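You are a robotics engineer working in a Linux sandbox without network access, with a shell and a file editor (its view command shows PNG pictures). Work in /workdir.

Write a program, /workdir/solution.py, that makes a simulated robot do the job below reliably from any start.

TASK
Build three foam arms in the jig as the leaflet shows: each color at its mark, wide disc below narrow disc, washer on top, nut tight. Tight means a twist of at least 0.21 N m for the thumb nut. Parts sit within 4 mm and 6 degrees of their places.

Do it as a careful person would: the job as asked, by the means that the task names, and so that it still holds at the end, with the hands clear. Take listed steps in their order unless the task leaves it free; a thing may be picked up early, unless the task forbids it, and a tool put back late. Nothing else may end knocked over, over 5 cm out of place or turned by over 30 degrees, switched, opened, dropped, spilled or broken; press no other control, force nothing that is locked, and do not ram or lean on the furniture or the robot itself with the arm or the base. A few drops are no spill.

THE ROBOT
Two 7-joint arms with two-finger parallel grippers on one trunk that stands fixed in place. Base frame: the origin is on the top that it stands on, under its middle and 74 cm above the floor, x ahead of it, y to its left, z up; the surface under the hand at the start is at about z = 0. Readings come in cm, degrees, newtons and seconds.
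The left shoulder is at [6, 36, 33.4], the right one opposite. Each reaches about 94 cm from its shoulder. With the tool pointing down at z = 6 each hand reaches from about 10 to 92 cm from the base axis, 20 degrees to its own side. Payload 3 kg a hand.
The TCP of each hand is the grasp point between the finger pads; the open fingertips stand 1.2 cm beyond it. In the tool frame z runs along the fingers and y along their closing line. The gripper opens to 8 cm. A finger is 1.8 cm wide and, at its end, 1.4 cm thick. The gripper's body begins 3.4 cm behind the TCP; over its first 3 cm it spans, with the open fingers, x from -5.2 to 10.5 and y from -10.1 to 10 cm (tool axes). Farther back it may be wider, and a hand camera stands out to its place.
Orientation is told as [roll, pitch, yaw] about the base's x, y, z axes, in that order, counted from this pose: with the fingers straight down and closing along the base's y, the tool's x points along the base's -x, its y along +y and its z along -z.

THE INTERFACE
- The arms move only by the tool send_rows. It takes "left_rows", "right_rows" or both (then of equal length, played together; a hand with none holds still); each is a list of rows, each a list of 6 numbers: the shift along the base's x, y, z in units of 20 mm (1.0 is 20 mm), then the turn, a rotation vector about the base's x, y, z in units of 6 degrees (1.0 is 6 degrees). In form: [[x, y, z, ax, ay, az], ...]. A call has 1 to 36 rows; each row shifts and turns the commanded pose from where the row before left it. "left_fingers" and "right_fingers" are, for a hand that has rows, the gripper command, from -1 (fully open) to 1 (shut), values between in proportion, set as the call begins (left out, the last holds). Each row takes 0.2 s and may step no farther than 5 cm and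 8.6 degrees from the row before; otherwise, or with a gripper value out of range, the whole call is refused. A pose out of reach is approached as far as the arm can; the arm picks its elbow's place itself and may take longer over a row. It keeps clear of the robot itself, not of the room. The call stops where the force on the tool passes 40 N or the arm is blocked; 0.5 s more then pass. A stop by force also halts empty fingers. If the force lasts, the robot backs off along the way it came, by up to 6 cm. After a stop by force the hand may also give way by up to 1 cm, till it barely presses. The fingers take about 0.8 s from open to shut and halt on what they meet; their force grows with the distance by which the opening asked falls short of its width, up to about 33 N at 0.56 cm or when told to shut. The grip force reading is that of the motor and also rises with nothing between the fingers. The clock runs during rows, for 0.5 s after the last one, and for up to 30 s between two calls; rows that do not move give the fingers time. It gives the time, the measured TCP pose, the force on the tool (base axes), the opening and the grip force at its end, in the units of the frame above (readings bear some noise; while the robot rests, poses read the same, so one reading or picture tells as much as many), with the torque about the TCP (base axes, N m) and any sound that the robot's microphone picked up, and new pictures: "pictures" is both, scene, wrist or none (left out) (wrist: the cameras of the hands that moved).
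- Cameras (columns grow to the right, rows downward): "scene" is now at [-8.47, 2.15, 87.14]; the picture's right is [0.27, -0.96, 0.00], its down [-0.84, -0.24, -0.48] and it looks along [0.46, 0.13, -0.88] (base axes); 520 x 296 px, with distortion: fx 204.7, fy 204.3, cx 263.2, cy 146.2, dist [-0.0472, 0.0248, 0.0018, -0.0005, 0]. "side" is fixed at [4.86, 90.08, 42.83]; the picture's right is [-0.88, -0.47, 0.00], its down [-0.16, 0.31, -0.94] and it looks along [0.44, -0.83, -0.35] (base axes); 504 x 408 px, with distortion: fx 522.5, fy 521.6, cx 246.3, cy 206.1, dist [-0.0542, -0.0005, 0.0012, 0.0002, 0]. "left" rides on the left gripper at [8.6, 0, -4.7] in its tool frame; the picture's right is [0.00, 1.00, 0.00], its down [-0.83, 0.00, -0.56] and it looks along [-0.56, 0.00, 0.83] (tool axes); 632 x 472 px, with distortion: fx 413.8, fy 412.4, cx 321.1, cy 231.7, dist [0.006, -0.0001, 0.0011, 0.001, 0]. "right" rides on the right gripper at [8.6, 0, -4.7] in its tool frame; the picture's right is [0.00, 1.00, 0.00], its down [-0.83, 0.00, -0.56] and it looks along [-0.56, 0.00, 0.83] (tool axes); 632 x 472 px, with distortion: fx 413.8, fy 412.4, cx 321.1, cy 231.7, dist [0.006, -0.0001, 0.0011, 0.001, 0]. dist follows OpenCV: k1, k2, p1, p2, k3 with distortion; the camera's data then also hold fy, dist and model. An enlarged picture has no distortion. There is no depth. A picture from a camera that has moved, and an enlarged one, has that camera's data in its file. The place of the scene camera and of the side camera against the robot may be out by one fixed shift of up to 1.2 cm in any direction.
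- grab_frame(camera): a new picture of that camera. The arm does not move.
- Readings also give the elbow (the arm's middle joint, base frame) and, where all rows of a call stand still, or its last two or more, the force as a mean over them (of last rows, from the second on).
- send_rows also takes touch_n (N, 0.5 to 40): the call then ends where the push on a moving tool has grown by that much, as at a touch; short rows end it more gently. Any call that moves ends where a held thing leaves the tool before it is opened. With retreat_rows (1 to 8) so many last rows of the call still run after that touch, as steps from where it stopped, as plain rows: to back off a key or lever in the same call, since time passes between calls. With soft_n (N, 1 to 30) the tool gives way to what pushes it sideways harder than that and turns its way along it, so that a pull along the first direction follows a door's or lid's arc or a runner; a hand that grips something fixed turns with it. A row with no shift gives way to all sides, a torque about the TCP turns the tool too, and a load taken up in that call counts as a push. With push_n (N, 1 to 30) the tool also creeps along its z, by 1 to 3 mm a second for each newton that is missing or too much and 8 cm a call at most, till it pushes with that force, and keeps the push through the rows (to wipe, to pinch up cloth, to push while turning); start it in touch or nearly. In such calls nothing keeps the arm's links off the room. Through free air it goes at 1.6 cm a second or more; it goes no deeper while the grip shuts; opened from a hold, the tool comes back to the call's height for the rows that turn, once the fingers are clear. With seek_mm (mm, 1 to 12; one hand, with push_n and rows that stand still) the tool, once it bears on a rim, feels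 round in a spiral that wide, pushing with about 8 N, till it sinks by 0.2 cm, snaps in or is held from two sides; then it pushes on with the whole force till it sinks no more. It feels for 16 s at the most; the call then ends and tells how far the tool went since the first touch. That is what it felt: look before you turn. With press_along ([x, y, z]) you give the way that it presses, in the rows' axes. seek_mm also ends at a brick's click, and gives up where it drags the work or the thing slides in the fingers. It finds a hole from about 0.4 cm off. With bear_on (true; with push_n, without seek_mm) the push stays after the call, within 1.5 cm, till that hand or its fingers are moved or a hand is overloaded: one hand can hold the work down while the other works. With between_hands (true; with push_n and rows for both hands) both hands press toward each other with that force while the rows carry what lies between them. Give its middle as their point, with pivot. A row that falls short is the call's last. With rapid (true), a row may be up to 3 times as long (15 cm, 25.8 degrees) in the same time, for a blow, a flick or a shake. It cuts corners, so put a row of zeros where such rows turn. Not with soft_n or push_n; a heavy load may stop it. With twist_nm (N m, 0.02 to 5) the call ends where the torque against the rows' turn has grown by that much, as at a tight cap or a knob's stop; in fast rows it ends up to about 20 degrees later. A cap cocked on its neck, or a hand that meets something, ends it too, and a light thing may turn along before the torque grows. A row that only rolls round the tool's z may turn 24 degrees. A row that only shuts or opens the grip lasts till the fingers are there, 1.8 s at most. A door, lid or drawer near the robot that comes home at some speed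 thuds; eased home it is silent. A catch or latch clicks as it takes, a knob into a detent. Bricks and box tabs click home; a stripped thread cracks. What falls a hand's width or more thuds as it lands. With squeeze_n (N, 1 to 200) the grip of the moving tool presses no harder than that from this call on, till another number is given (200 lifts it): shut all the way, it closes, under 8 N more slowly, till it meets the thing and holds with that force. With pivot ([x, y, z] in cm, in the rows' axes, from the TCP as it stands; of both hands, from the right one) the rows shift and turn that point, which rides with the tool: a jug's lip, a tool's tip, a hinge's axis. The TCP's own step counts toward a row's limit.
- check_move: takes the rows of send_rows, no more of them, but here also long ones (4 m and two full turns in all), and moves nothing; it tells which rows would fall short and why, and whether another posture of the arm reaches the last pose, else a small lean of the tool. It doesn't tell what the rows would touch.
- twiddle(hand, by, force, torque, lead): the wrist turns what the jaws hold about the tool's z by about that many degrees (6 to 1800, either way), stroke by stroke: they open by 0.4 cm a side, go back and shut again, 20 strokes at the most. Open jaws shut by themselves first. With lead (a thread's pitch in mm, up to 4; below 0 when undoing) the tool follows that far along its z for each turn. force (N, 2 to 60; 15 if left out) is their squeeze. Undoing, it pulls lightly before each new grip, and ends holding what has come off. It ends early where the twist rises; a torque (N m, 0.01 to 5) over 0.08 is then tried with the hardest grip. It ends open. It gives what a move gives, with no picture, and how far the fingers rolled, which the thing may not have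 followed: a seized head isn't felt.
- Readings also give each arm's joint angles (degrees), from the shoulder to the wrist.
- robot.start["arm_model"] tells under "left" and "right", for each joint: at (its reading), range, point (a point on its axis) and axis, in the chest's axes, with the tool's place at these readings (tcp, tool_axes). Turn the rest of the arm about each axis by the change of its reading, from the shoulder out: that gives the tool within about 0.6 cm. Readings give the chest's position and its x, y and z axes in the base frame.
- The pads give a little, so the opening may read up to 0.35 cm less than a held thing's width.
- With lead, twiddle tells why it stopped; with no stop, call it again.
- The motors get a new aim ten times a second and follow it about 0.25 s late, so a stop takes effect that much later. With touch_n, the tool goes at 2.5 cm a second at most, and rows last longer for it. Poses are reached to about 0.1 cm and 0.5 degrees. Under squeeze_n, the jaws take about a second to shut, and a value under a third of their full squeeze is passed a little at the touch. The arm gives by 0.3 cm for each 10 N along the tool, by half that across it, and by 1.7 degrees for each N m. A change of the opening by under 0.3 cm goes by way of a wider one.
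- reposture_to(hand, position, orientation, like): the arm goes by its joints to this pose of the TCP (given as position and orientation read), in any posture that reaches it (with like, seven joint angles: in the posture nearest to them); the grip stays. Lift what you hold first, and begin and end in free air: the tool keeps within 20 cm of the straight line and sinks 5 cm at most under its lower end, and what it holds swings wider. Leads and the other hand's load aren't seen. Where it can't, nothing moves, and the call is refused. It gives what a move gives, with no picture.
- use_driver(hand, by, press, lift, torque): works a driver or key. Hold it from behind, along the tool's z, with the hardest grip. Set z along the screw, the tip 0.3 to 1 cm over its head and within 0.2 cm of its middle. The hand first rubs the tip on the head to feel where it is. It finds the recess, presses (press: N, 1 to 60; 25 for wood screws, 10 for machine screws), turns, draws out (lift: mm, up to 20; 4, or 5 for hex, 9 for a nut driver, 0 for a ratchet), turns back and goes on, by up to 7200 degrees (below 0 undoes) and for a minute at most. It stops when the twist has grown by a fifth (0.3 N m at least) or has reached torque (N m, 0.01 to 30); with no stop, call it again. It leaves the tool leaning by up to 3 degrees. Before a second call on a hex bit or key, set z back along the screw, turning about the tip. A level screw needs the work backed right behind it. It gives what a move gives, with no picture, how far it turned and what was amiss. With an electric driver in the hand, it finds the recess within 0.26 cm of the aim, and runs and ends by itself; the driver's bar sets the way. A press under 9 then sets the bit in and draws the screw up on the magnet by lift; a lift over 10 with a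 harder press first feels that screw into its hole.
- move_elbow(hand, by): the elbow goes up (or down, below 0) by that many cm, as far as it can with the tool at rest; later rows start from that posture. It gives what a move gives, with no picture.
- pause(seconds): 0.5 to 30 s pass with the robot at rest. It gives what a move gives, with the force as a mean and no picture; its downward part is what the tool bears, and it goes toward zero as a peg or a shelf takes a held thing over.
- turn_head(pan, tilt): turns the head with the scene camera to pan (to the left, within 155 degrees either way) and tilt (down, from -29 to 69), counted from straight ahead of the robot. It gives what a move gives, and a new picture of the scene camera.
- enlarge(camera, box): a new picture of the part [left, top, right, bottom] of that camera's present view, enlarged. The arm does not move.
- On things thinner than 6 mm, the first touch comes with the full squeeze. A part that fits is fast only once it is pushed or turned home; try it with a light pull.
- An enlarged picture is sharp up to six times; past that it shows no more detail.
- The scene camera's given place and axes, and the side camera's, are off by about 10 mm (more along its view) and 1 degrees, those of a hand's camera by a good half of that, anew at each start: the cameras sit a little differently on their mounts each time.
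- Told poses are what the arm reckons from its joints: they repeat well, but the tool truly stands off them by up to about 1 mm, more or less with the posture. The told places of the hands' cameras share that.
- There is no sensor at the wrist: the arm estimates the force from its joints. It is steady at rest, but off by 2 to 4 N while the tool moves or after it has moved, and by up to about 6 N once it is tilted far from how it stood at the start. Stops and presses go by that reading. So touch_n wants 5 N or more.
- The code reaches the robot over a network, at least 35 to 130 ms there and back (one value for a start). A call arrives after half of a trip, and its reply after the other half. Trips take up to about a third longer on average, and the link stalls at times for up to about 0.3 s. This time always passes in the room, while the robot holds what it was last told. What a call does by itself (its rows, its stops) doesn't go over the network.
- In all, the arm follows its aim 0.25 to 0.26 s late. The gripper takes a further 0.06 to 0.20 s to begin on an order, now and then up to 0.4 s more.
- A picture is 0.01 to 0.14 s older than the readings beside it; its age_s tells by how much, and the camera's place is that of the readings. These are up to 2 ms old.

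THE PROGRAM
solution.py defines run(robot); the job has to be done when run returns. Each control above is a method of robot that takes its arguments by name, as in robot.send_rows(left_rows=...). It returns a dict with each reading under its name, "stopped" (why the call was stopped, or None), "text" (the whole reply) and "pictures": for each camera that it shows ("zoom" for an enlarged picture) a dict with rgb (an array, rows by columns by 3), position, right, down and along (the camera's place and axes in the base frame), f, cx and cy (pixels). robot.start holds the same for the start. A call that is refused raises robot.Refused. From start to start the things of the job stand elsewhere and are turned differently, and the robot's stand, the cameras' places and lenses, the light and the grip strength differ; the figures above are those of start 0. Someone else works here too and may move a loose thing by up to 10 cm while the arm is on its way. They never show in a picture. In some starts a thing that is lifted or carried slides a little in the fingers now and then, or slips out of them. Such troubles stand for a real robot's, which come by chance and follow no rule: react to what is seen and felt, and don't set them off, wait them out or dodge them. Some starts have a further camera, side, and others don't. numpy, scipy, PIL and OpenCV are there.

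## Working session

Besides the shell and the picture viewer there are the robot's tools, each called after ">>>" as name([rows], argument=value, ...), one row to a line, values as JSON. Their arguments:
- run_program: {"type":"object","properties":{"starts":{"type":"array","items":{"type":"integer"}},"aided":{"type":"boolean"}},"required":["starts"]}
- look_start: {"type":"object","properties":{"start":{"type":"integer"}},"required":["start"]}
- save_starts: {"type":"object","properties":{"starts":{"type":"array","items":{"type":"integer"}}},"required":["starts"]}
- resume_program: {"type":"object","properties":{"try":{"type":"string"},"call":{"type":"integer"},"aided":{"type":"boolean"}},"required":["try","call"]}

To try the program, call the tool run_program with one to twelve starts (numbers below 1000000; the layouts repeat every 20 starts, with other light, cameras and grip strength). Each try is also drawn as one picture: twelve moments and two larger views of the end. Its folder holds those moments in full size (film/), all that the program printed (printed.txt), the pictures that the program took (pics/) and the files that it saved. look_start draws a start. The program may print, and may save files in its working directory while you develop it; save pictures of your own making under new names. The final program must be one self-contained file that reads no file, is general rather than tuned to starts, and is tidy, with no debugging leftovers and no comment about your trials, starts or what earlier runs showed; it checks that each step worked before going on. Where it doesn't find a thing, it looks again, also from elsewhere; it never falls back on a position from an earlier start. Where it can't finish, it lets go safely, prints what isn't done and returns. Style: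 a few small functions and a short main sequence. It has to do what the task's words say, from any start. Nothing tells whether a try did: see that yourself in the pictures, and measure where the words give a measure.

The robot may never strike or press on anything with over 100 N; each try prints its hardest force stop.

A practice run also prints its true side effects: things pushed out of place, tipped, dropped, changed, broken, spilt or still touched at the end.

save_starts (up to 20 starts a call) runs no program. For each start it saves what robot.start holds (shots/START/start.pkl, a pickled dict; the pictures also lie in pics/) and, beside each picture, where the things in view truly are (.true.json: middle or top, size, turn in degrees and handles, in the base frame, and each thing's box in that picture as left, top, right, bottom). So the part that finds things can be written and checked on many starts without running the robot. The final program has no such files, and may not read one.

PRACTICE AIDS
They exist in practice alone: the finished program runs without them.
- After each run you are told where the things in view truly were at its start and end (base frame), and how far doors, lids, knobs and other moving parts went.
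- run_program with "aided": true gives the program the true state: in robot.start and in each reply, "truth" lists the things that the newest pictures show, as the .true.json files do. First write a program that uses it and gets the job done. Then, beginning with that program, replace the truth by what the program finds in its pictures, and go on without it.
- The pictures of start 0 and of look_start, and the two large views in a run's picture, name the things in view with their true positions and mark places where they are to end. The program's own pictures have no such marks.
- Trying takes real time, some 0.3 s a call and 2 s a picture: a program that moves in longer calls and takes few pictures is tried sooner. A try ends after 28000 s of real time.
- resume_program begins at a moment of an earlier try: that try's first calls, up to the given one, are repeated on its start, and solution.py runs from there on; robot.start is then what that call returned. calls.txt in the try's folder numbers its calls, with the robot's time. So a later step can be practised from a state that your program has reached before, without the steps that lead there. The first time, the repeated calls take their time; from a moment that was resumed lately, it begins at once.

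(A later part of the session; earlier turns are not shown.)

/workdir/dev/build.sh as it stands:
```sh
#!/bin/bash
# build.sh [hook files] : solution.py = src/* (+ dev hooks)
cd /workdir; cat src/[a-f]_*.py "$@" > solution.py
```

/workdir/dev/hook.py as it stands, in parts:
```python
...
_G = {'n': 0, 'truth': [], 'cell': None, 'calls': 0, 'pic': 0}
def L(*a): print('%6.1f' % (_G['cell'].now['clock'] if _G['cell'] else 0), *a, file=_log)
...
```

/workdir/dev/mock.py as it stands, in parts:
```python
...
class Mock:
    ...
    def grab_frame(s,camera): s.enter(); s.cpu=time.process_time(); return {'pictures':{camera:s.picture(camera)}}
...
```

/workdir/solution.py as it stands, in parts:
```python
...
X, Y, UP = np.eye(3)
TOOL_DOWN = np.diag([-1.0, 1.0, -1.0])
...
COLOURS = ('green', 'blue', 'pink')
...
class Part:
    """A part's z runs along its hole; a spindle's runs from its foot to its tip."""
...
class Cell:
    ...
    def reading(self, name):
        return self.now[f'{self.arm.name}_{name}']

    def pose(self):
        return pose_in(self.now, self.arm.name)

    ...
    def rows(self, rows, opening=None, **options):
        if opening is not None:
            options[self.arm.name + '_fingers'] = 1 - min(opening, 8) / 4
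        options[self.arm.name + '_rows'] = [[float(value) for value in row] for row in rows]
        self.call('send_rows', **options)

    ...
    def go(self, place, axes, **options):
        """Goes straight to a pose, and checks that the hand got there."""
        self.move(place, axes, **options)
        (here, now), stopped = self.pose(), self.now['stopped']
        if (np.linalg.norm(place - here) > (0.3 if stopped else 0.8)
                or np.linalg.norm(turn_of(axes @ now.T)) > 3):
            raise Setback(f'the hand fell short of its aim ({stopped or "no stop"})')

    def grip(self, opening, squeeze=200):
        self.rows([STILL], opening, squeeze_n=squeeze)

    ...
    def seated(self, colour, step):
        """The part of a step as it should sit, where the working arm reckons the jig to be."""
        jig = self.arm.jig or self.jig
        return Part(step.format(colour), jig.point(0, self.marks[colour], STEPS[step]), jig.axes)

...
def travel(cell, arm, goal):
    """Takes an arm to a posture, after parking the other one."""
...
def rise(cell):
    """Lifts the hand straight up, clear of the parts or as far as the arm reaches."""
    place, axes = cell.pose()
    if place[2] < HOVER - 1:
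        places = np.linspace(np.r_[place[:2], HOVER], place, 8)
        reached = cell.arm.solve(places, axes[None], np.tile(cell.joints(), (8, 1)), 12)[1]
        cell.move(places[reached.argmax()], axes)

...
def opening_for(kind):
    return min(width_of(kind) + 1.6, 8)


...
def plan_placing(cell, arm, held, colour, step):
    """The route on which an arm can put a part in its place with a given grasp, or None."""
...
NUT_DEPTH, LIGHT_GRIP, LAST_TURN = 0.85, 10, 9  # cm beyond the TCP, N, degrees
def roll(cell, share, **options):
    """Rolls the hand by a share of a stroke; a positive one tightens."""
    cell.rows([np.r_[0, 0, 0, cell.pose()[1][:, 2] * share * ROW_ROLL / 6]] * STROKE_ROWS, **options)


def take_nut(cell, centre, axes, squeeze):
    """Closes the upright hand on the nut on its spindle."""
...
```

>>> run_program(starts=[84,85,86,87,88,89,90,91,92,93,94,95])

```text
start 84: the program ran to its end; ended at 881 s after 587 calls; force stops 0; side effects: none; picture: runs/026_start84/film.png
truly, at the start (base frame, cm): arm spindle middle [19.0, 25.0, 3.6], turned 89.0 degrees; wide green foam disc middle [23.3, -38.0, 1.3], turned -113.0 degrees; narrow green foam disc middle [39.4, -11.3, 2.5], turned -45.0 degrees; thick washer middle [44.8, 31.4, 1.6], turned 155.0 degrees; arm spindle middle [25.5, 25.0, 3.6], turned 89.0 degrees; wide blue foam disc middle [31.5, -17.8, 2.5], turned -99.0 degrees; narrow blue foam disc middle [43.2, -27.2, 2.5], turned -63.0 degrees; thick washer middle [43.3, 22.7, 1.6], turned 150.0 degrees; arm spindle middle [32.0, 25.0, 3.6], turned 89.0 degrees; wide pink foam disc middle [34.9, -29.0, 2.5], turned -110.0 degrees; narrow pink foam disc middle [23.0, -19.7, 2.5], turned 146.0 degrees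; thick washer middle [44.6, 15.2, 1.6], turned -69.0 degrees; thumb nut middle [19.0, 7.5, 1.9], turned -90.0 degrees; thumb nut middle [19.0, 0.0, 1.9], turned -90.0 degrees; thumb nut middle [17.9, -5.1, 1.9], turned -100.0 degrees; foam arm leaflet middle [58.0, 0.0, 13.3], turned -90.0 degrees
truly, at the end (base frame, cm): arm spindle middle [31.0, 0.0, 10.0], turned 87.0 degrees; wide green foam disc middle [31.0, 9.0, 12.1], turned -45.0 degrees; narrow green foam disc middle [31.0, 9.0, 14.6], turned -50.0 degrees; thick washer middle [31.0, 9.0, 16.3], turned 76.0 degrees; arm spindle middle [31.0, 9.0, 10.0], turned 87.0 degrees; wide blue foam disc middle [31.0, 0.0, 12.1], turned -121.0 degrees; narrow blue foam disc middle [30.9, 0.0, 14.6], turned -9.0 degrees; thick washer middle [30.9, 0.0, 16.3], turned 129.0 degrees; arm spindle middle [31.0, -9.0, 10.0], turned 87.0 degrees; wide pink foam disc middle [31.0, -9.0, 12.1], turned -115.0 degrees; narrow pink foam disc middle [31.0, -9.0, 14.6], turned 171.0 degrees; thick washer middle [31.0, -9.0, 16.3], turned -120.0 degrees; thumb nut middle [31.0, 0.0, 17.4], turned 45.0 degrees; thumb nut middle [31.0, -9.0, 17.4], turned -138.0 degrees; thumb nut middle [31.0, 9.0, 17.4], turned 19.0 degrees
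At 741 s: the nut lay badly in the fingers.

start 85: the program ran to its end; ended at 831 s after 573 calls; force stops 0; side effects: none; picture: runs/026_start85/film.png
truly, at the start (base frame, cm): arm spindle middle [24.0, 30.0, 3.6], turned 89.0 degrees; wide green foam disc middle [30.1, -23.9, 2.5], turned 177.0 degrees; narrow green foam disc middle [49.4, -17.6, 2.5], turned -97.0 degrees; thick washer middle [51.5, 35.9, 1.6], turned -66.0 degrees; arm spindle middle [30.5, 30.0, 3.6], turned 89.0 degrees; wide blue foam disc middle [37.0, -14.3, 2.5], turned -176.0 degrees; narrow blue foam disc middle [49.3, -31.9, 1.9], turned -82.0 degrees; thick washer middle [43.4, 32.2, 1.6], turned 2.0 degrees; arm spindle middle [37.0, 30.0, 3.6], turned 89.0 degrees; wide pink foam disc middle [35.8, -32.7, 1.3], turned -35.0 degrees; narrow pink foam disc middle [29.6, -16.2, 2.5], turned -169.0 degrees; thick washer middle [48.4, 23.5, 1.6], turned -29.0 degrees; thumb nut middle [26.8, 12.1, 1.9], turned 120.0 degrees; thumb nut middle [22.1, 5.5, 1.9], turned -90.0 degrees; thumb nut middle [26.5, 1.1, 1.9], turned 108.0 degrees; foam arm leaflet middle [63.4, 4.8, 13.3], turned -89.0 degrees
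truly, at the end (base frame, cm): arm spindle middle [36.0, -4.0, 10.0], turned 87.0 degrees; wide green foam disc middle [36.0, 14.0, 12.1], turned -97.0 degrees; narrow green foam disc middle [36.0, 14.0, 14.6], turned -147.0 degrees; thick washer middle [36.1, 14.0, 16.3], turned -85.0 degrees; arm spindle middle [36.0, 5.0, 10.0], turned 87.0 degrees; wide blue foam disc middle [36.0, 5.0, 12.1], turned 162.0 degrees; narrow blue foam disc middle [36.0, 5.0, 14.6], turned 17.0 degrees; thick washer middle [36.0, 5.0, 16.3], turned -79.0 degrees; arm spindle middle [36.0, 14.0, 10.0], turned 87.0 degrees; wide pink foam disc middle [36.0, -3.9, 12.1], turned -70.0 degrees; narrow pink foam disc middle [36.0, -3.9, 14.6], turned 170.0 degrees; thick washer middle [36.0, -4.0, 16.3], turned -34.0 degrees; thumb nut middle [36.0, 5.0, 17.4], turned -39.0 degrees; thumb nut middle [36.0, -4.0, 17.4], turned 42.0 degrees; thumb nut middle [36.0, 14.0, 17.4], turned 141.0 degrees
At 331 s: the narrow pink disc is no longer where it was.

start 86: the program ran to its end; ended at 819 s after 554 calls; force stops 0; side effects: none; picture: runs/026_start86/film.png
truly, at the start (base frame, cm): arm spindle middle [24.0, 30.0, 3.6], turned 89.0 degrees; wide green foam disc middle [24.2, -24.7, 2.5], turned -123.0 degrees; narrow green foam disc middle [44.0, -15.0, 2.5], turned -173.0 degrees; thick washer middle [45.2, 37.8, 1.6], turned 170.0 degrees; arm spindle middle [30.5, 30.0, 3.6], turned 89.0 degrees; wide blue foam disc middle [36.0, -15.6, 2.5], turned 77.0 degrees; narrow blue foam disc middle [48.8, -28.6, 2.5], turned -49.0 degrees; thick washer middle [49.2, 21.9, 1.6], turned 2.0 degrees; arm spindle middle [37.0, 30.0, 3.6], turned 89.0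 degrees; wide pink foam disc middle [33.0, -30.8, 2.2], turned -4.0 degrees; narrow pink foam disc middle [21.5, -9.3, 2.5], turned 47.0 degrees; thick washer middle [49.2, 16.9, 1.6], turned 178.0 degrees; thumb nut middle [21.5, 9.9, 1.9], turned -122.0 degrees; thumb nut middle [26.7, 7.1, 1.9], turned -36.0 degrees; thumb nut middle [26.8, -0.8, 1.9], turned 34.0 degrees; foam arm leaflet middle [63.4, 9.5, 13.3], turned -89.0 degrees
truly, at the end (base frame, cm): arm spindle middle [36.0, -4.0, 10.0], turned 87.0 degrees; wide green foam disc middle [36.0, 14.0, 12.1], turned -127.0 degrees; narrow green foam disc middle [36.0, 14.0, 14.6], turned -116.0 degrees; thick washer middle [36.0, 14.0, 16.3], turned 94.0 degrees; arm spindle middle [36.0, 5.0, 10.0], turned 87.0 degrees; wide blue foam disc middle [36.0, 4.9, 12.1], turned 72.0 degrees; narrow blue foam disc middle [36.0, 4.9, 14.6], turned 21.0 degrees; thick washer middle [36.0, 4.9, 16.3], turned -63.0 degrees; arm spindle middle [36.0, 14.0, 10.0], turned 87.0 degrees; wide pink foam disc middle [36.0, -4.0, 12.1], turned 30.0 degrees; narrow pink foam disc middle [35.9, -4.0, 14.6], turned 16.0 degrees; thick washer middle [36.0, -4.0, 16.3], turned 105.0 degrees; thumb nut middle [36.0, -4.0, 17.4], turned 44.0 degrees; thumb nut middle [36.0, 5.0, 17.4], turned -9.0 degrees; thumb nut middle [36.0, 14.0, 17.4], turned 86.0 degrees

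start 87: the program ran to its end; ended at 836 s after 559 calls; force stops 0; side effects: none; picture: runs/026_start87/film.png
truly, at the start (base frame, cm): arm spindle middle [24.0, 30.0, 3.6], turned 89.0 degrees; wide green foam disc middle [21.3, -21.9, 2.5], turned 47.0 degrees; narrow green foam disc middle [44.0, -15.8, 2.5], turned 87.0 degrees; thick washer middle [44.3, 38.8, 1.6], turned 83.0 degrees; arm spindle middle [30.5, 30.0, 3.6], turned 89.0 degrees; wide blue foam disc middle [35.0, -14.5, 2.5], turned -90.0 degrees; narrow blue foam disc middle [43.7, -28.9, 2.5], turned 33.0 degrees; thick washer middle [49.1, 29.0, 1.6], turned 3.0 degrees; arm spindle middle [37.0, 30.0, 3.6], turned 89.0 degrees; wide pink foam disc middle [33.7, -27.2, 2.5], turned -76.0 degrees; narrow pink foam disc middle [21.7, -8.1, 2.5], turned 20.0 degrees; thick washer middle [42.9, 24.2, 1.6], turned -172.0 degrees; thumb nut middle [27.8, 8.7, 1.9], turned -176.0 degrees; thumb nut middle [23.0, 7.1, 1.9], turned 14.0 degrees; thumb nut middle [25.2, 0.9, 1.9], turned -92.0 degrees; foam arm leaflet middle [63.6, 3.9, 13.3], turned -91.0 degrees
truly, at the end (base frame, cm): arm spindle middle [36.0, -4.0, 10.0], turned 87.0 degrees; wide green foam disc middle [35.9, 14.0, 12.1], turned 89.0 degrees; narrow green foam disc middle [36.0, 14.0, 14.6], turned 69.0 degrees; thick washer middle [36.0, 5.1, 16.3], turned -8.0 degrees; arm spindle middle [36.0, 5.0, 10.0], turned 87.0 degrees; wide blue foam disc middle [36.0, 5.0, 12.1], turned -110.0 degrees; narrow blue foam disc middle [36.0, 5.0, 14.6], turned 10.0 degrees; thick washer middle [36.0, 14.0, 16.3], turned 0.0 degrees; arm spindle middle [36.0, 14.0, 10.0], turned 87.0 degrees;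 wide pink foam disc middle [36.0, -3.9, 12.1], turned -65.0 degrees; narrow pink foam disc middle [36.0, -3.9, 14.6], turned 31.0 degrees; thick washer middle [36.0, -4.0, 16.3], turned 121.0 degrees; thumb nut middle [36.0, -4.0, 17.4], turned 7.0 degrees; thumb nut middle [36.0, 5.0, 17.4], turned -179.0 degrees; thumb nut middle [36.0, 14.0, 17.4], turned 90.0 degrees

start 88: the program ran to its end; ended at 840 s after 567 calls; force stops 0; side effects: none; picture: runs/026_start88/film.png
truly, at the start (base frame, cm): arm spindle middle [24.0, 30.0, 3.6], turned 89.0 degrees; wide green foam disc middle [26.8, -22.6, 2.5], turned -178.0 degrees; narrow green foam disc middle [45.0, -14.5, 2.5], turned -90.0 degrees; thick washer middle [55.1, 30.9, 0.4], turned -179.0 degrees; arm spindle middle [30.5, 30.0, 3.6], turned 89.0 degrees; wide blue foam disc middle [38.4, -17.4, 2.5], turned 86.0 degrees; narrow blue foam disc middle [51.6, -25.2, 2.5], turned 101.0 degrees; thick washer middle [49.8, 25.6, 1.6], turned -6.0 degrees; arm spindle middle [37.0, 30.0, 3.6], turned 89.0 degrees; wide pink foam disc middle [32.3, -32.6, 1.3], turned 141.0 degrees; narrow pink foam disc middle [26.3, -10.1, 2.5], turned -134.0 degrees; thick washer middle [43.9, 22.8, 1.6], turned 102.0 degrees; thumb nut middle [26.9, 10.3, 1.9], turned -13.0 degrees; thumb nut middle [22.1, 3.9, 1.9], turned 126.0 degrees; thumb nut middle [24.0, -2.5, 1.9], turned -90.0 degrees; foam arm leaflet middle [63.0, 5.0, 13.3], turned -90.0 degrees
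truly, at the end (base frame, cm): arm spindle middle [36.0, -4.0, 10.0], turned 87.0 degrees; wide green foam disc middle [36.0, 14.0, 12.1], turned -96.0 degrees; narrow green foam disc middle [36.0, 14.0, 14.6], turned -49.0 degrees; thick washer middle [36.0, -4.0, 16.3], turned 94.0 degrees; arm spindle middle [36.0, 14.0, 10.0], turned 87.0 degrees; wide blue foam disc middle [36.0, 5.0, 12.1], turned 111.0 degrees; narrow blue foam disc middle [36.0, 5.0, 14.6], turned 170.0 degrees; thick washer middle [36.0, 14.0, 16.3], turned -13.0 degrees; arm spindle middle [36.0, 5.0, 10.0], turned 87.0 degrees; wide pink foam disc middle [36.0, -4.0, 12.1], turned 150.0 degrees; narrow pink foam disc middle [36.0, -4.0, 14.6], turned -157.0 degrees; thick washer middle [36.0, 5.0, 16.3], turned 98.0 degrees; thumb nut middle [36.0, 5.0, 17.4], turned 179.0 degrees; thumb nut middle [36.0, -4.0, 17.4], turned -79.0 degrees; thumb nut middle [36.0, 14.0, 17.4], turned -10.0 degrees
At 276 s: the narrow green disc is no longer where it was.
At 291 s: the narrow green disc is no longer where it was.

start 89: the program ran to its end; ended at 893 s after 560 calls; force stops 0; side effects: none; picture: runs/026_start89/film.png
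truly, at the start (base frame, cm): arm spindle middle [24.0, 30.0, 3.6], turned 89.0 degrees; wide green foam disc middle [27.3, -28.6, 2.5], turned 51.0 degrees; narrow green foam disc middle [44.9, -17.1, 2.5], turned -134.0 degrees; thick washer middle [51.8, 38.5, 1.6], turned 81.0 degrees; arm spindle middle [30.5, 30.0, 3.6], turned 89.0 degrees; wide blue foam disc middle [32.9, -15.9, 2.5], turned 14.0 degrees; narrow blue foam disc middle [50.9, -25.4, 2.5], turned -116.0 degrees; thick washer middle [49.8, 29.4, 1.6], turned -63.0 degrees; arm spindle middle [37.0, 30.0, 3.6], turned 89.0 degrees; wide pink foam disc middle [38.3, -28.1, 2.5], turned -176.0 degrees; narrow pink foam disc middle [23.4, -9.8, 2.5], turned -119.0 degrees; thick washer middle [45.5, 21.8, 1.6], turned -90.0 degrees; thumb nut middle [23.7, 15.9, 1.9], turned -27.0 degrees; thumb nut middle [24.4, 8.1, 1.9], turned -16.0 degrees; thumb nut middle [23.5, 1.2, 1.9], turned 25.0 degrees; foam arm leaflet middle [63.9, 5.8, 13.3], turned -90.0 degrees
truly, at the end (base frame, cm): arm spindle middle [36.0, -4.0, 10.0], turned 87.0 degrees; wide green foam disc middle [36.0, 14.0, 12.1], turned -30.0 degrees; narrow green foam disc middle [36.0, 13.9, 14.6], turned 176.0 degrees; thick washer middle [36.1, 14.0, 16.3], turned 76.0 degrees; arm spindle middle [36.0, 5.0, 10.0], turned 87.0 degrees; wide blue foam disc middle [36.1, 5.0, 12.1], turned 26.0 degrees; narrow blue foam disc middle [36.1, 5.0, 14.6], turned 179.0 degrees; thick washer middle [36.1, 5.0, 16.3], turned -127.0 degrees; arm spindle middle [36.0, 14.0, 10.0], turned 87.0 degrees; wide pink foam disc middle [36.0, -4.1, 12.1], turned -167.0 degrees; narrow pink foam disc middle [36.1, -4.0, 14.6], turned -125.0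 degrees; thick washer middle [36.1, -4.0, 16.3], turned -96.0 degrees; thumb nut middle [36.0, -4.0, 17.4], turned 124.0 degrees; thumb nut middle [36.0, 5.0, 17.4], turned -152.0 degrees; thumb nut middle [36.0, 14.0, 17.4], turned 173.0 degrees

start 90: the program ran to its end; ended at 1045 s after 665 calls; force stops 0; side effects: none; picture: runs/026_start90/film.png
truly, at the start (base frame, cm): arm spindle middle [19.0, 25.0, 3.6], turned 89.0 degrees; wide green foam disc middle [22.5, -29.9, 2.5], turned 100.0 degrees; narrow green foam disc middle [40.7, -16.0, 2.5], turned -175.0 degrees; thick washer middle [38.4, 35.4, 1.4], turned 143.0 degrees; arm spindle middle [25.5, 25.0, 3.6], turned 89.0 degrees; wide blue foam disc middle [34.1, -20.0, 2.5], turned 3.0 degrees; narrow blue foam disc middle [46.2, -32.5, 2.5], turned -88.0 degrees; thick washer middle [38.8, 19.5, 1.6], turned 31.0 degrees; arm spindle middle [32.0, 25.0, 3.6], turned 89.0 degrees; wide pink foam disc middle [33.4, -33.8, 2.5], turned -72.0 degrees; narrow pink foam disc middle [20.7, -15.4, 2.5], turned -176.0 degrees; thick washer middle [38.1, 10.4, 1.6], turned -23.0 degrees; thumb nut middle [19.0, 7.5, 1.9], turned -90.0 degrees; thumb nut middle [21.5, 2.4, 1.9], turned -27.0 degrees; thumb nut middle [21.5, -8.4, 1.9], turned 147.0 degrees; foam arm leaflet middle [58.0, 0.0, 13.3], turned -90.0 degrees
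truly, at the end (base frame, cm): arm spindle middle [31.0, 0.0, 10.0], turned 87.0 degrees; wide green foam disc middle [31.1, 9.0, 12.1], turned 97.0 degrees; narrow green foam disc middle [31.0, 9.0, 14.6], turned -133.0 degrees; thick washer middle [31.0, 0.0, 16.3], turned 95.0 degrees; arm spindle middle [31.0, 9.0, 10.0], turned 87.0 degrees; wide blue foam disc middle [31.0, 0.0, 12.1], turned 60.0 degrees; narrow blue foam disc middle [31.0, 0.0, 14.6], turned -1.0 degrees; thick washer middle [31.0, 9.0, 16.3], turned -1.0 degrees; arm spindle middle [31.0, -9.0, 10.0], turned 87.0 degrees; wide pink foam disc middle [31.0, -8.9, 12.1], turned -15.0 degrees; narrow pink foam disc middle [31.0, -8.9, 14.6], turned -145.0 degrees; thick washer middle [31.0, -8.9, 16.3], turned -20.0 degrees; thumb nut middle [31.0, -9.0, 17.4], turned -62.0 degrees; thumb nut middle [31.0, 9.0, 17.4], turned -174.0 degrees; thumb nut middle [31.0, 0.0, 17.4], turned 163.0 degrees
At 436 s: the washer slipped out of the fingers.
At 815 s: the nut is no longer where it was.
At 866 s: the nut lay badly in the fingers.

start 91: the program ran to its end; ended at 849 s after 551 calls; force stops 0; side effects: none; picture: runs/026_start91/film.png
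truly, at the start (base frame, cm): arm spindle middle [24.0, 30.0, 3.6], turned 89.0 degrees; wide green foam disc middle [25.0, -24.0, 2.5], turned -90.0 degrees; narrow green foam disc middle [44.6, -10.2, 2.5], turned 31.0 degrees; thick washer middle [42.3, 38.9, 1.6], turned 136.0 degrees; arm spindle middle [30.5, 30.0, 3.6], turned 89.0 degrees; wide blue foam disc middle [31.9, -17.9, 2.5], turned -1.0 degrees; narrow blue foam disc middle [49.8, -29.5, 2.5], turned 36.0 degrees; thick washer middle [55.5, 34.6, 0.4], turned 72.0 degrees; arm spindle middle [37.0, 30.0, 3.6], turned 89.0 degrees; wide pink foam disc middle [36.8, -25.6, 2.5], turned 2.0 degrees; narrow pink foam disc middle [22.2, -10.0, 2.5], turned 158.0 degrees; thick washer middle [48.1, 23.2, 1.6], turned 75.0 degrees; thumb nut middle [23.0, 14.4, 1.9], turned 76.0 degrees; thumb nut middle [23.7, 8.2, 1.9], turned 10.0 degrees; thumb nut middle [24.8, -0.7, 1.9], turned 54.0 degrees; foam arm leaflet middle [63.0, 5.0, 13.3], turned -90.0 degrees
truly, at the end (base frame, cm): arm spindle middle [36.0, -4.0, 10.0], turned 87.0 degrees; wide green foam disc middle [36.0, 14.0, 12.1], turned -98.0 degrees; narrow green foam disc middle [36.0, 14.0, 14.6], turned 52.0 degrees; thick washer middle [36.0, -4.0, 16.3], turned 146.0 degrees; arm spindle middle [36.0, 5.0, 10.0], turned 87.0 degrees; wide blue foam disc middle [36.0, 5.0, 12.1], turned 37.0 degrees; narrow blue foam disc middle [36.0, 5.0, 14.6], turned 44.0 degrees; thick washer middle [36.0, 5.1, 16.3], turned -9.0 degrees; arm spindle middle [36.0, 14.0, 10.0], turned 87.0 degrees; wide pink foam disc middle [36.0, -4.0, 12.1], turned -4.0 degrees; narrow pink foam disc middle [36.0, -4.0, 14.6], turned 92.0 degrees; thick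 washer middle [36.1, 14.0, 16.3], turned 82.0 degrees; thumb nut middle [36.0, 5.0, 17.4], turned -131.0 degrees; thumb nut middle [36.0, -4.0, 17.4], turned 159.0 degrees; thumb nut middle [36.0, 14.0, 17.4], turned 96.0 degrees

start 92: the program ran to its end; ended at 819 s after 571 calls; force stops 0; side effects: none; picture: runs/026_start92/film.png
truly, at the start (base frame, cm): arm spindle middle [24.0, 20.0, 3.6], turned 89.0 degrees; wide green foam disc middle [21.7, -36.7, 2.5], turned -62.0 degrees; narrow green foam disc middle [48.6, -22.2, 2.5], turned -164.0 degrees; thick washer middle [48.3, 29.5, 1.6], turned 100.0 degrees; arm spindle middle [30.5, 20.0, 3.6], turned 89.0 degrees; wide blue foam disc middle [37.3, -22.6, 2.5], turned 85.0 degrees; narrow blue foam disc middle [43.0, -33.9, 2.5], turned -172.0 degrees; thick washer middle [44.8, 19.8, 1.6], turned -136.0 degrees; arm spindle middle [37.0, 20.0, 3.6], turned 89.0 degrees; wide pink foam disc middle [33.1, -39.5, 2.5], turned 15.0 degrees; narrow pink foam disc middle [30.3, -27.5, 2.5], turned -42.0 degrees; thick washer middle [44.3, 7.0, 1.6], turned 14.0 degrees; thumb nut middle [25.1, 4.5, 1.9], turned -93.0 degrees; thumb nut middle [27.0, -5.8, 1.9], turned -38.0 degrees; thumb nut middle [24.0, -19.1, 1.9], turned -36.0 degrees; foam arm leaflet middle [63.0, -5.0, 13.3], turned -90.0 degrees
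truly, at the end (base frame, cm): arm spindle middle [36.0, -14.0, 10.0], turned 87.0 degrees; wide green foam disc middle [36.0, 4.0, 12.1], turned -83.0 degrees; narrow green foam disc middle [36.0, 3.9, 14.6], turned -111.0 degrees; thick washer middle [36.0, -5.0, 16.3], turned 62.0 degrees; arm spindle middle [36.0, -5.0, 10.0], turned 87.0 degrees; wide blue foam disc middle [36.0, -5.0, 12.1], turned 80.0 degrees; narrow blue foam disc middle [36.0, -5.1, 14.6], turned -148.0 degrees; thick washer middle [36.0, 4.0, 16.3], turned 171.0 degrees; arm spindle middle [36.0, 4.0, 10.0], turned 87.0 degrees; wide pink foam disc middle [36.1, -14.0, 12.1], turned -22.0 degrees; narrow pink foam disc middle [36.1, -14.0, 14.6], turned -61.0 degrees; thick washer middle [36.1, -14.0, 16.3], turned -13.0 degrees; thumb nut middle [36.0, -5.0, 17.4], turned 62.0 degrees; thumb nut middle [36.0, -14.0, 17.4], turned -39.0 degrees; thumb nut middle [36.0, 4.0, 17.4], turned 69.0 degrees
At 314 s: the narrow pink disc is no longer where it was.

start 93: the program ran to its end; ended at 872 s after 548 calls; force stops 0; side effects: none; picture: runs/026_start93/film.png
truly, at the start (base frame, cm): arm spindle middle [24.0, 30.0, 3.6], turned 89.0 degrees; wide green foam disc middle [23.6, -27.1, 2.5], turned 79.0 degrees; narrow green foam disc middle [44.6, -9.3, 2.5], turned 10.0 degrees; thick washer middle [55.9, 31.6, 0.4], turned 164.0 degrees; arm spindle middle [30.5, 30.0, 3.6], turned 89.0 degrees; wide blue foam disc middle [35.0, -14.5, 2.5], turned -90.0 degrees; narrow blue foam disc middle [50.6, -28.0, 2.5], turned -161.0 degrees; thick washer middle [49.2, 28.5, 1.6], turned -108.0 degrees; arm spindle middle [37.0, 30.0, 3.6], turned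 89.0 degrees; wide pink foam disc middle [34.8, -27.9, 2.5], turned 39.0 degrees; narrow pink foam disc middle [25.1, -12.7, 2.5], turned -130.0 degrees; thick washer middle [43.6, 16.0, 1.6], turned -5.0 degrees; thumb nut middle [24.4, 10.0, 1.9], turned -14.0 degrees; thumb nut middle [26.3, -1.5, 1.9], turned 53.0 degrees; thumb nut middle [26.1, -6.6, 1.9], turned 18.0 degrees; foam arm leaflet middle [63.0, 5.0, 13.3], turned -90.0 degrees
truly, at the end (base frame, cm): arm spindle middle [36.0, -4.0, 10.0], turned 87.0 degrees; wide green foam disc middle [35.9, 14.0, 12.1], turned 59.0 degrees; narrow green foam disc middle [35.9, 14.0, 14.6], turned -25.0 degrees; thick washer middle [36.1, 5.0, 16.3], turned 80.0 degrees; arm spindle middle [36.0, 5.0, 10.0], turned 87.0 degrees; wide blue foam disc middle [36.0, 5.0, 12.1], turned -97.0 degrees; narrow blue foam disc middle [36.1, 5.0, 14.6], turned -63.0 degrees; thick washer middle [36.0, 14.0, 16.3], turned -107.0 degrees; arm spindle middle [36.0, 14.0, 10.0], turned 87.0 degrees; wide pink foam disc middle [36.0, -3.9, 12.1], turned 94.0 degrees; narrow pink foam disc middle [36.0, -4.0, 14.6], turned -120.0 degrees; thick washer middle [36.0, -4.0, 16.3], turned -27.0 degrees; thumb nut middle [36.0, 14.0, 17.4], turned -135.0 degrees; thumb nut middle [36.0, 5.0, 17.4], turned -133.0 degrees; thumb nut middle [36.0, -4.0, 17.4], turned 51.0 degrees

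start 94: the program ran to its end; ended at 845 s after 550 calls; force stops 0; side effects: none; picture: runs/026_start94/film.png
truly, at the start (base frame, cm): arm spindle middle [24.0, 30.0, 3.6], turned 89.0 degrees; wide green foam disc middle [24.4, -29.3, 2.5], turned 83.0 degrees; narrow green foam disc middle [45.2, -7.2, 2.5], turned -76.0 degrees; thick washer middle [42.7, 38.5, 1.6], turned -18.0 degrees; arm spindle middle [30.5, 30.0, 3.6], turned 89.0 degrees; wide blue foam disc middle [35.0, -14.5, 2.5], turned -90.0 degrees; narrow blue foam disc middle [42.1, -23.3, 2.5], turned 147.0 degrees; thick washer middle [50.2, 27.9, 1.6], turned -84.0 degrees; arm spindle middle [37.0, 30.0, 3.6], turned 89.0 degrees; wide pink foam disc middle [34.1, -29.1, 2.5], turned 26.0 degrees; narrow pink foam disc middle [23.5, -11.4, 2.5], turned -156.0 degrees; thick washer middle [43.9, 21.7, 1.6], turned -107.0 degrees; thumb nut middle [24.8, 18.5, 1.9], turned -73.0 degrees; thumb nut middle [24.0, 5.0, 1.9], turned -90.0 degrees; thumb nut middle [22.2, 0.4, 1.9], turned -35.0 degrees; foam arm leaflet middle [63.0, 5.0, 13.3], turned -90.0 degrees
truly, at the end (base frame, cm): arm spindle middle [36.0, -4.0, 10.0], turned 87.0 degrees; wide green foam disc middle [36.0, 14.1, 12.1], turned -82.0 degrees; narrow green foam disc middle [36.0, 14.1, 14.6], turned -82.0 degrees; thick washer middle [36.0, -4.0, 16.3], turned -129.0 degrees; arm spindle middle [36.0, 5.0, 10.0], turned 87.0 degrees; wide blue foam disc middle [36.0, 5.0, 12.1], turned -96.0 degrees; narrow blue foam disc middle [36.0, 5.0, 14.6], turned -156.0 degrees; thick washer middle [35.9, 14.0, 16.3], turned -148.0 degrees; arm spindle middle [36.0, 14.0, 10.0], turned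 87.0 degrees; wide pink foam disc middle [36.0, -4.0, 12.1], turned 49.0 degrees; narrow pink foam disc middle [36.0, -4.0, 14.6], turned -132.0 degrees; thick washer middle [36.0, 5.0, 16.3], turned -156.0 degrees; thumb nut middle [36.0, 5.0, 17.4], turned 128.0 degrees; thumb nut middle [36.0, -4.0, 17.4], turned 91.0 degrees; thumb nut middle [36.0, 14.0, 17.4], turned 79.0 degrees

start 95: the program ran to its end; ended at 876 s after 584 calls; force stops 0; side effects: none; picture: runs/026_start95/film.png
truly, at the start (base frame, cm): arm spindle middle [24.0, 30.0, 3.6], turned 89.0 degrees; wide green foam disc middle [25.7, -29.4, 2.5], turned 67.0 degrees; narrow green foam disc middle [47.0, -14.2, 2.5], turned 28.0 degrees; thick washer middle [56.3, 34.6, 0.4], turned -86.0 degrees; arm spindle middle [30.5, 30.0, 3.6], turned 89.0 degrees; wide blue foam disc middle [36.3, -14.9, 2.5], turned -74.0 degrees; narrow blue foam disc middle [48.8, -28.3, 2.5], turned -118.0 degrees; thick washer middle [43.0, 26.9, 1.6], turned -162.0 degrees; arm spindle middle [37.0, 30.0, 3.6], turned 89.0 degrees; wide pink foam disc middle [34.9, -26.3, 2.5], turned -179.0 degrees; narrow pink foam disc middle [23.0, -15.7, 2.5], turned 140.0 degrees; thick washer middle [45.3, 18.3, 1.6], turned -52.0 degrees; thumb nut middle [21.9, 14.8, 1.9], turned 15.0 degrees; thumb nut middle [23.5, 2.2, 1.9], turned 35.0 degrees; thumb nut middle [24.0, -9.0, 1.9], turned 166.0 degrees; foam arm leaflet middle [63.6, 6.7, 13.3], turned -91.0 degrees
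truly, at the end (base frame, cm): arm spindle middle [36.0, -4.0, 10.0], turned 87.0 degrees; wide green foam disc middle [36.0, 14.1, 12.1], turned 62.0 degrees; narrow green foam disc middle [36.0, 14.0, 14.6], turned -23.0 degrees; thick washer middle [36.0, 14.0, 16.3], turned -161.0 degrees; arm spindle middle [36.0, 5.0, 10.0], turned 88.0 degrees; wide blue foam disc middle [36.0, 5.0, 12.1], turned -93.0 degrees; narrow blue foam disc middle [36.0, 5.0, 14.6], turned -123.0 degrees; thick washer middle [36.0, 5.0, 16.3], turned 177.0 degrees; arm spindle middle [36.0, 14.0, 10.0], turned 87.0 degrees; wide pink foam disc middle [36.0, -4.0, 12.1], turned 158.0 degrees; narrow pink foam disc middle [36.0, -4.0, 14.6], turned 119.0 degrees; thick washer middle [36.1, -4.0, 16.3], turned -145.0 degrees; thumb nut middle [36.0, -4.0, 17.4], turned -29.0 degrees; thumb nut middle [36.0, 5.0, 17.4], turned 170.0 degrees; thumb nut middle [36.0, 14.0, 17.4], turned 52.0 degrees
At 219 s: the wide green disc is no longer where it was.
```

```bash
cd /workdir && cmp solution.py /tmp/solution_026.py && cmp solution.py runs/026_start84/solution.py && echo same; for s in 84 85 86 87 88 89 90 91 92 93 94 95; do echo "$s twiddles $(grep -c twiddle runs/026_start$s/calls.txt) $(cat runs/026_start$s/printed.txt | wc -l)"; done; grep -m2 -A1 twiddle runs/026_start84/calls.txt | cut -c1-250; ls runs/026_start90 runs/026_start90/film
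```

```text
same
84 twiddles 4 1
85 twiddles 4 1
86 twiddles 3 0
87 twiddles 3 0
88 twiddles 5 2
89 twiddles 3 0
90 twiddles 8 3
91 twiddles 4 0
92 twiddles 4 1
93 twiddles 8 0
94 twiddles 6 0
95 twiddles 3 1
405 553.9 s twiddle
406 555.2 s send_rows
--
408 570.2 s twiddle
409 571.4 s send_rows
runs/026_start90:
calls.txt
film
film.png
pics
printed.txt
solution.py

runs/026_start90/film:
00_0s.png
01_41s.png
02_77s.png
03_122s.png
04_172s.png
05_240s.png
06_371s.png
07_509s.png
08_661s.png
09_788s.png
10_921s.png
11_1045s.png
```

View /workdir/runs/026_start90/film.png

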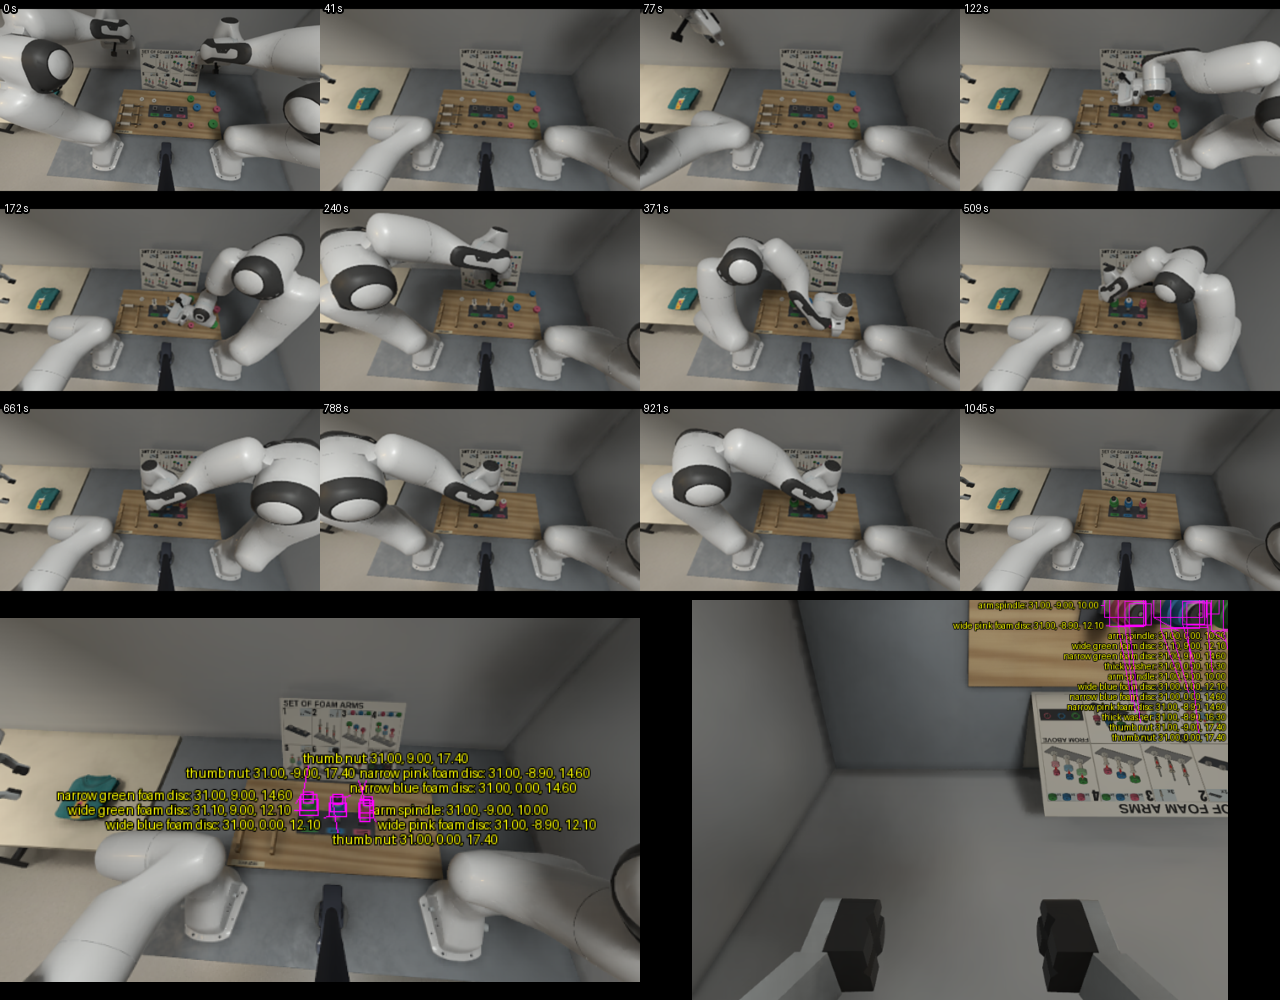

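```bash
cd /workdir && cat dev/h_tq.py; grep -h -i "audit\|TQ" runs/021_start6[047]/log.txt | head -24 | cut -c1-200; grep -n "twiddle" runs/026_start93/calls.txt runs/026_start90/calls.txt
```

```text
# ---- experiment: nut torque audit and induced drops
_rng = None
def _true_nut(cell, centre):
    cell.robot.grab_frame(camera=cell.arm.name)
    T = [t for t in _G['truth'] if 'nut' in t['name']]
    if not T: return None
    t = min(T, key=lambda t: np.linalg.norm(np.array(t['centre']) - centre))
    return t['yaw'], t['centre']
def twist_home_logged(cell, centre):
    for _ in range(8):
        take_nut(cell, np.r_[centre[:2], STEPS['nut']], cell.pose()[1], 200)
        a = _true_nut(cell, centre)
        cell.call('twiddle', hand=cell.arm.name, by=150, force=33, torque=TIGHT, lead=10 * THREAD_LEAD)
        text = cell.now['text']
        L('TQ twiddle', a, '->', _true_nut(cell, centre), [l for l in text.split('\n') if 'rolled' in l or 'stopped' in l])
        if 'rose to the torque' in text:
            return
    raise Setback('the nut did not come tight')
def twist_home(cell, centre):
    twist_home_logged(cell, centre)
    if _G['drops'] and cell.begun[0] != 'green': return
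    take_nut(cell, np.r_[centre[:2], STEPS['nut']], cell.pose()[1], 200)
    out = []
    for way, count in ((0, 1), (-1, 9), (1, 9)):
        for _ in range(count):
            cell.rows([np.r_[0, 0, 0, cell.pose()[1][:, 2] * way * 1.25]] + [STILL] * 2)
            t = _true_nut(cell, centre)
            out.append('%+d:%s/%.2f' % (way, t and int(t[0]), cell.reading('moment')[2]))
    L('TQ curve', ' '.join(out))
    cell.grip(opening_for('nut'))
    twist_home_logged(cell, centre)
_pick = pick
def pick(cell, colour, step):
    _pick(cell, colour, step)
    if _G['drops'] and (colour, step) not in _G['dropped'] and _rng.random() < (0.25 if step == 'spindle' else 0.3):
        _G['dropped'].add((colour, step))
        route = plan_placing(cell, cell.arm, cell.held, colour, step)
        if route is None: return
        way = [cell.joints()] + list(way_to(cell, route.joints))
        f = _rng.uniform(0.0 if step == 'spindle' else 0.3, 0.9)
        travel(cell, cell.arm, way[0] + f * (way[1] - way[0]))
        kind, cell.held = cell.held.kind, None
        L('DROP', kind, 'at', (cell.pose()[0] - cell.jig.origin), 'f %.2f' % f)
        cell.grip(8)
        cell.robot.pause(seconds=2)
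        cell.robot.grab_frame(camera='scene')
        L('DROP now', [(np.array(t['centre']) - cell.jig.origin, t['tilt']) for t in _G['truth'] if _kind(t['name']) == kind])
        raise Setback('induced drop')
_insist = insist
def insist(cell, action, *arguments, tries=10):
    global _rng
    if _rng is None:
        _rng = np.random.default_rng(int(abs(np.array(cell.robot.start['right_position'])).sum() * 100 + cell.robot.start['pictures']['scene']['f'] * 100))
        _G['drops'] = _rng.random() < 0.75; _G['dropped'] = set(); _G['dead'] = set(); L('DROPS', _G['drops'])
    if action is not put_on: return _insist(cell, action, *arguments, tries=tries)
    if arguments[0] in _G['dead'] or cell.now['clock'] > 1300: return
    try: _insist(cell, action, *arguments, tries=6)
    except Setback:
        L('DEAD', arguments); _G['dead'].add(arguments[0]); COLOURS_LEFT.remove(arguments[0])
        if cell.held: lay_down(cell)
COLOURS_LEFT = list(COLOURS)
 639.8 TQ twiddle (135.0, [36.0, 19.0, 17.4]) -> (127.0, [36.0, 19.0, 17.4]) ['fingers rolled: 2.0', 'stopped: the twist at the wrist rose to the torque asked for']
 666.5 TQ curve +0:127/0.11 -1:134/-0.20 -1:142/-0.22 -1:149/0.07 -1:157/-0.13 -1:164/-0.21 -1:172/-0.01 -1:179/0.07 -1:-173/0.01 -1:-166/0.04 +1:-173/0.21 +1:180/0.06 +1:172/0.04 +1:165/0.08 +1:157/-
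 681.8 TQ twiddle (129.0, [36.0, 19.0, 17.4]) -> (121.0, [36.0, 19.0, 17.4]) ['fingers rolled: 2.0', 'stopped: the twist at the wrist rose to the torque asked for']
 803.1 TQ twiddle (-74.0, [36.0, 10.0, 17.4]) -> (-85.0, [36.0, 10.0, 17.4]) ['fingers rolled: 18.0', 'stopped: the twist at the wrist rose to the torque asked for']
 815.5 TQ twiddle (178.0, [31.0, 9.0, 17.4]) -> (28.0, [31.0, 9.0, 17.4]) ['fingers rolled: 150.0']
 831.2 TQ twiddle (29.0, [31.1, 9.0, 17.4]) -> (-7.0, [31.0, 9.0, 17.4]) ['fingers rolled: 22.0', 'stopped: the twist at the wrist rose to the torque asked for']
 857.1 TQ curve +0:-7/-0.07 -1:-1/-0.18 -1:1/-0.35 -1:8/-0.13 -1:15/-0.12 -1:23/-0.07 -1:31/-0.01 -1:38/-0.08 -1:45/-0.19 -1:53/0.02 +1:46/0.10 +1:38/0.08 +1:31/0.03 +1:23/-0.05 +1:16/0.17 +1:9/0.18 +
 872.0 TQ twiddle (-11.0, [31.1, 8.9, 17.4]) -> (-17.0, [31.0, 9.0, 17.4]) ['fingers rolled: 2.0', 'stopped: the twist at the wrist rose to the torque asked for']
1003.6 TQ twiddle (-42.0, [30.9, 0.0, 17.4]) -> (-59.0, [31.0, 0.0, 17.4]) ['fingers rolled: 32.0', 'stopped: the twist at the wrist rose to the torque asked for']
 528.0 TQ twiddle (129.0, [36.1, 14.0, 17.4]) -> (120.0, [36.0, 14.0, 17.4]) ['fingers rolled: 12.0', 'stopped: the twist at the wrist rose to the torque asked for']
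 554.6 TQ curve +0:120/0.09 -1:127/-0.28 -1:135/-0.03 -1:142/-0.07 -1:150/0.02 -1:157/0.08 -1:165/-0.03 -1:172/0.16 -1:-180/-0.02 -1:-172/0.19 +1:-180/0.13 +1:173/0.10 +1:165/0.07 +1:158/0.10 +1:150/0
 569.8 TQ twiddle (123.0, [36.1, 14.0, 17.4]) -> (115.0, [36.0, 14.0, 17.4]) ['fingers rolled: 2.0', 'stopped: the twist at the wrist rose to the torque asked for']
 685.3 TQ twiddle (11.0, [36.0, 5.0, 17.4]) -> (-138.0, [36.0, 5.0, 17.4]) ['fingers rolled: 150.0']
 703.0 TQ twiddle (-138.0, [36.0, 5.0, 17.4]) -> (-178.0, [36.0, 5.0, 17.4]) ['fingers rolled: 38.0', 'stopped: the twist at the wrist rose to the torque asked for']
 729.0 TQ curve +0:-178/0.05 -1:-171/-0.02 -1:-164/-0.12 -1:-156/-0.04 -1:-148/-0.07 -1:-141/-0.05 -1:-133/0.02 -1:-126/0.12 -1:-118/0.03 -1:-111/0.02 +1:-118/0.03 +1:-125/0.06 +1:-133/0.12 +1:-141/0.
 744.6 TQ twiddle (-175.0, [36.2, 5.0, 17.4]) -> (176.0, [36.0, 5.0, 17.4]) ['fingers rolled: 2.0', 'stopped: the twist at the wrist rose to the torque asked for']
 850.5 TQ twiddle (116.0, [36.0, -4.0, 17.5]) -> (-33.0, [36.0, -4.0, 17.5]) ['fingers rolled: 150.0']
 869.3 TQ twiddle (-33.0, [36.0, -4.0, 17.5]) -> (180.0, [36.0, -4.0, 17.4]) ['fingers rolled: 150.0']
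 888.3 TQ twiddle (180.0, [36.1, -4.1, 17.4]) -> (31.0, [36.0, -4.0, 17.4]) ['fingers rolled: 150.0']
 904.9 TQ twiddle (32.0, [36.0, -4.2, 17.4]) -> (6.0, [36.0, -4.0, 17.4]) ['fingers rolled: 27.0', 'stopped: the twist at the wrist rose to the torque asked for']
 931.3 TQ curve +0:6/-0.01 -1:13/-0.33 -1:21/-0.18 -1:28/-0.14 -1:36/-0.01 -1:43/0.05 -1:51/-0.09 -1:58/-0.01 -1:66/0.02 -1:73/-0.05 +1:66/0.13 +1:58/0.04 +1:51/0.03 +1:44/0.15 +1:36/0.04 +1:29/0.10 +
 946.4 TQ twiddle (8.0, [36.0, -4.1, 17.4]) -> (0.0, [36.0, -4.0, 17.4]) ['fingers rolled: 2.0', 'stopped: the twist at the wrist rose to the torque asked for']
runs/026_start93/calls.txt:400:400 526.8 s twiddle
runs/026_start93/calls.txt:403:403 551.7 s twiddle
runs/026_start93/calls.txt:467:467 671.8 s twiddle
runs/026_start93/calls.txt:470:470 689.3 s twiddle
runs/026_start93/calls.txt:531:531 792.4 s twiddle
runs/026_start93/calls.txt:534:534 810.0 s twiddle
runs/026_start93/calls.txt:537:537 835.1 s twiddle
runs/026_start93/calls.txt:540:540 859.3 s twiddle
runs/026_start90/calls.txt:465:465 642.6 s twiddle
runs/026_start90/calls.txt:468:468 658.4 s twiddle
runs/026_start90/calls.txt:534:534 787.5 s twiddle
runs/026_start90/calls.txt:537:537 802.7 s twiddle
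runs/026_start90/calls.txt:648:648 982.0 s twiddle
runs/026_start90/calls.txt:651:651 1000.8 s twiddle
runs/026_start90/calls.txt:654:654 1018.6 s twiddle
runs/026_start90/calls.txt:657:657 1033.2 s twiddle
```

```bash
cd /workdir && cat > dev/h_audit.py <<'E'


# ---- experiment: after the job, undo each nut by 60 degrees and redo it, reading the wrist's torque
import json as _js
def _nut_yaw(cell, centre):
    cell.robot.grab_frame(camera=cell.arm.name)
    T = [t for t in _G['truth'] if 'nut' in t['name'] and np.linalg.norm(np.array(t['centre']) - centre) < 2]
    return T[0]['yaw'] if T else None
_clear = clear_hands
_G['audited'] = False
def clear_hands(cell):
    if not _G['audited']:
        _G['audited'] = True; out = {}; L('JOB DONE; audit follows')
        for colour in COLOURS:
            if 'nut' not in cell.stacks[colour]: continue
            centre = cell.seated(colour, 'nut').centre
            route = plan_placing(cell, cell.arm, Part('nut', NUT_DEPTH * UP, TOOL_DOWN), colour, 'nut')
            if route is None: continue
            travel(cell, cell.arm, route.joints)
            cell.go(centre + NUT_DEPTH * UP, route.axes, opening=opening_for('nut'))
            roll(cell, 0.5)
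            D = [(0, _nut_yaw(cell, centre), cell.reading('moment')[2])]
            take_nut(cell, centre, cell.pose()[1], 200)
            D.append((0, _nut_yaw(cell, centre), cell.reading('moment')[2], cell.reading('grip_force')))
            for way in (-1, 1):
                for k in range(15):
                    cell.rows([np.r_[0, 0, 0, cell.pose()[1][:, 2] * way * 4 / 6]])
                    D.append((way, _nut_yaw(cell, centre) if k in (0, 1, 14) or way > 0 and k > 10 else None, cell.reading('moment')[2]))
            cell.grip(opening_for('nut')); D.append((0, _nut_yaw(cell, centre), cell.reading('moment')[2])); rise(cell)
            out[colour] = D; _js.dump(out, open('audit.json', 'w'))
    _clear(cell)
E
bash dev/build.sh dev/hook.py dev/h_audit.py && python3 -c "import ast;ast.parse(open('solution.py').read())"; mkdir -p keep; cp /tmp/solution_026.py keep/solution_026.py
```

```text
(no output)
```

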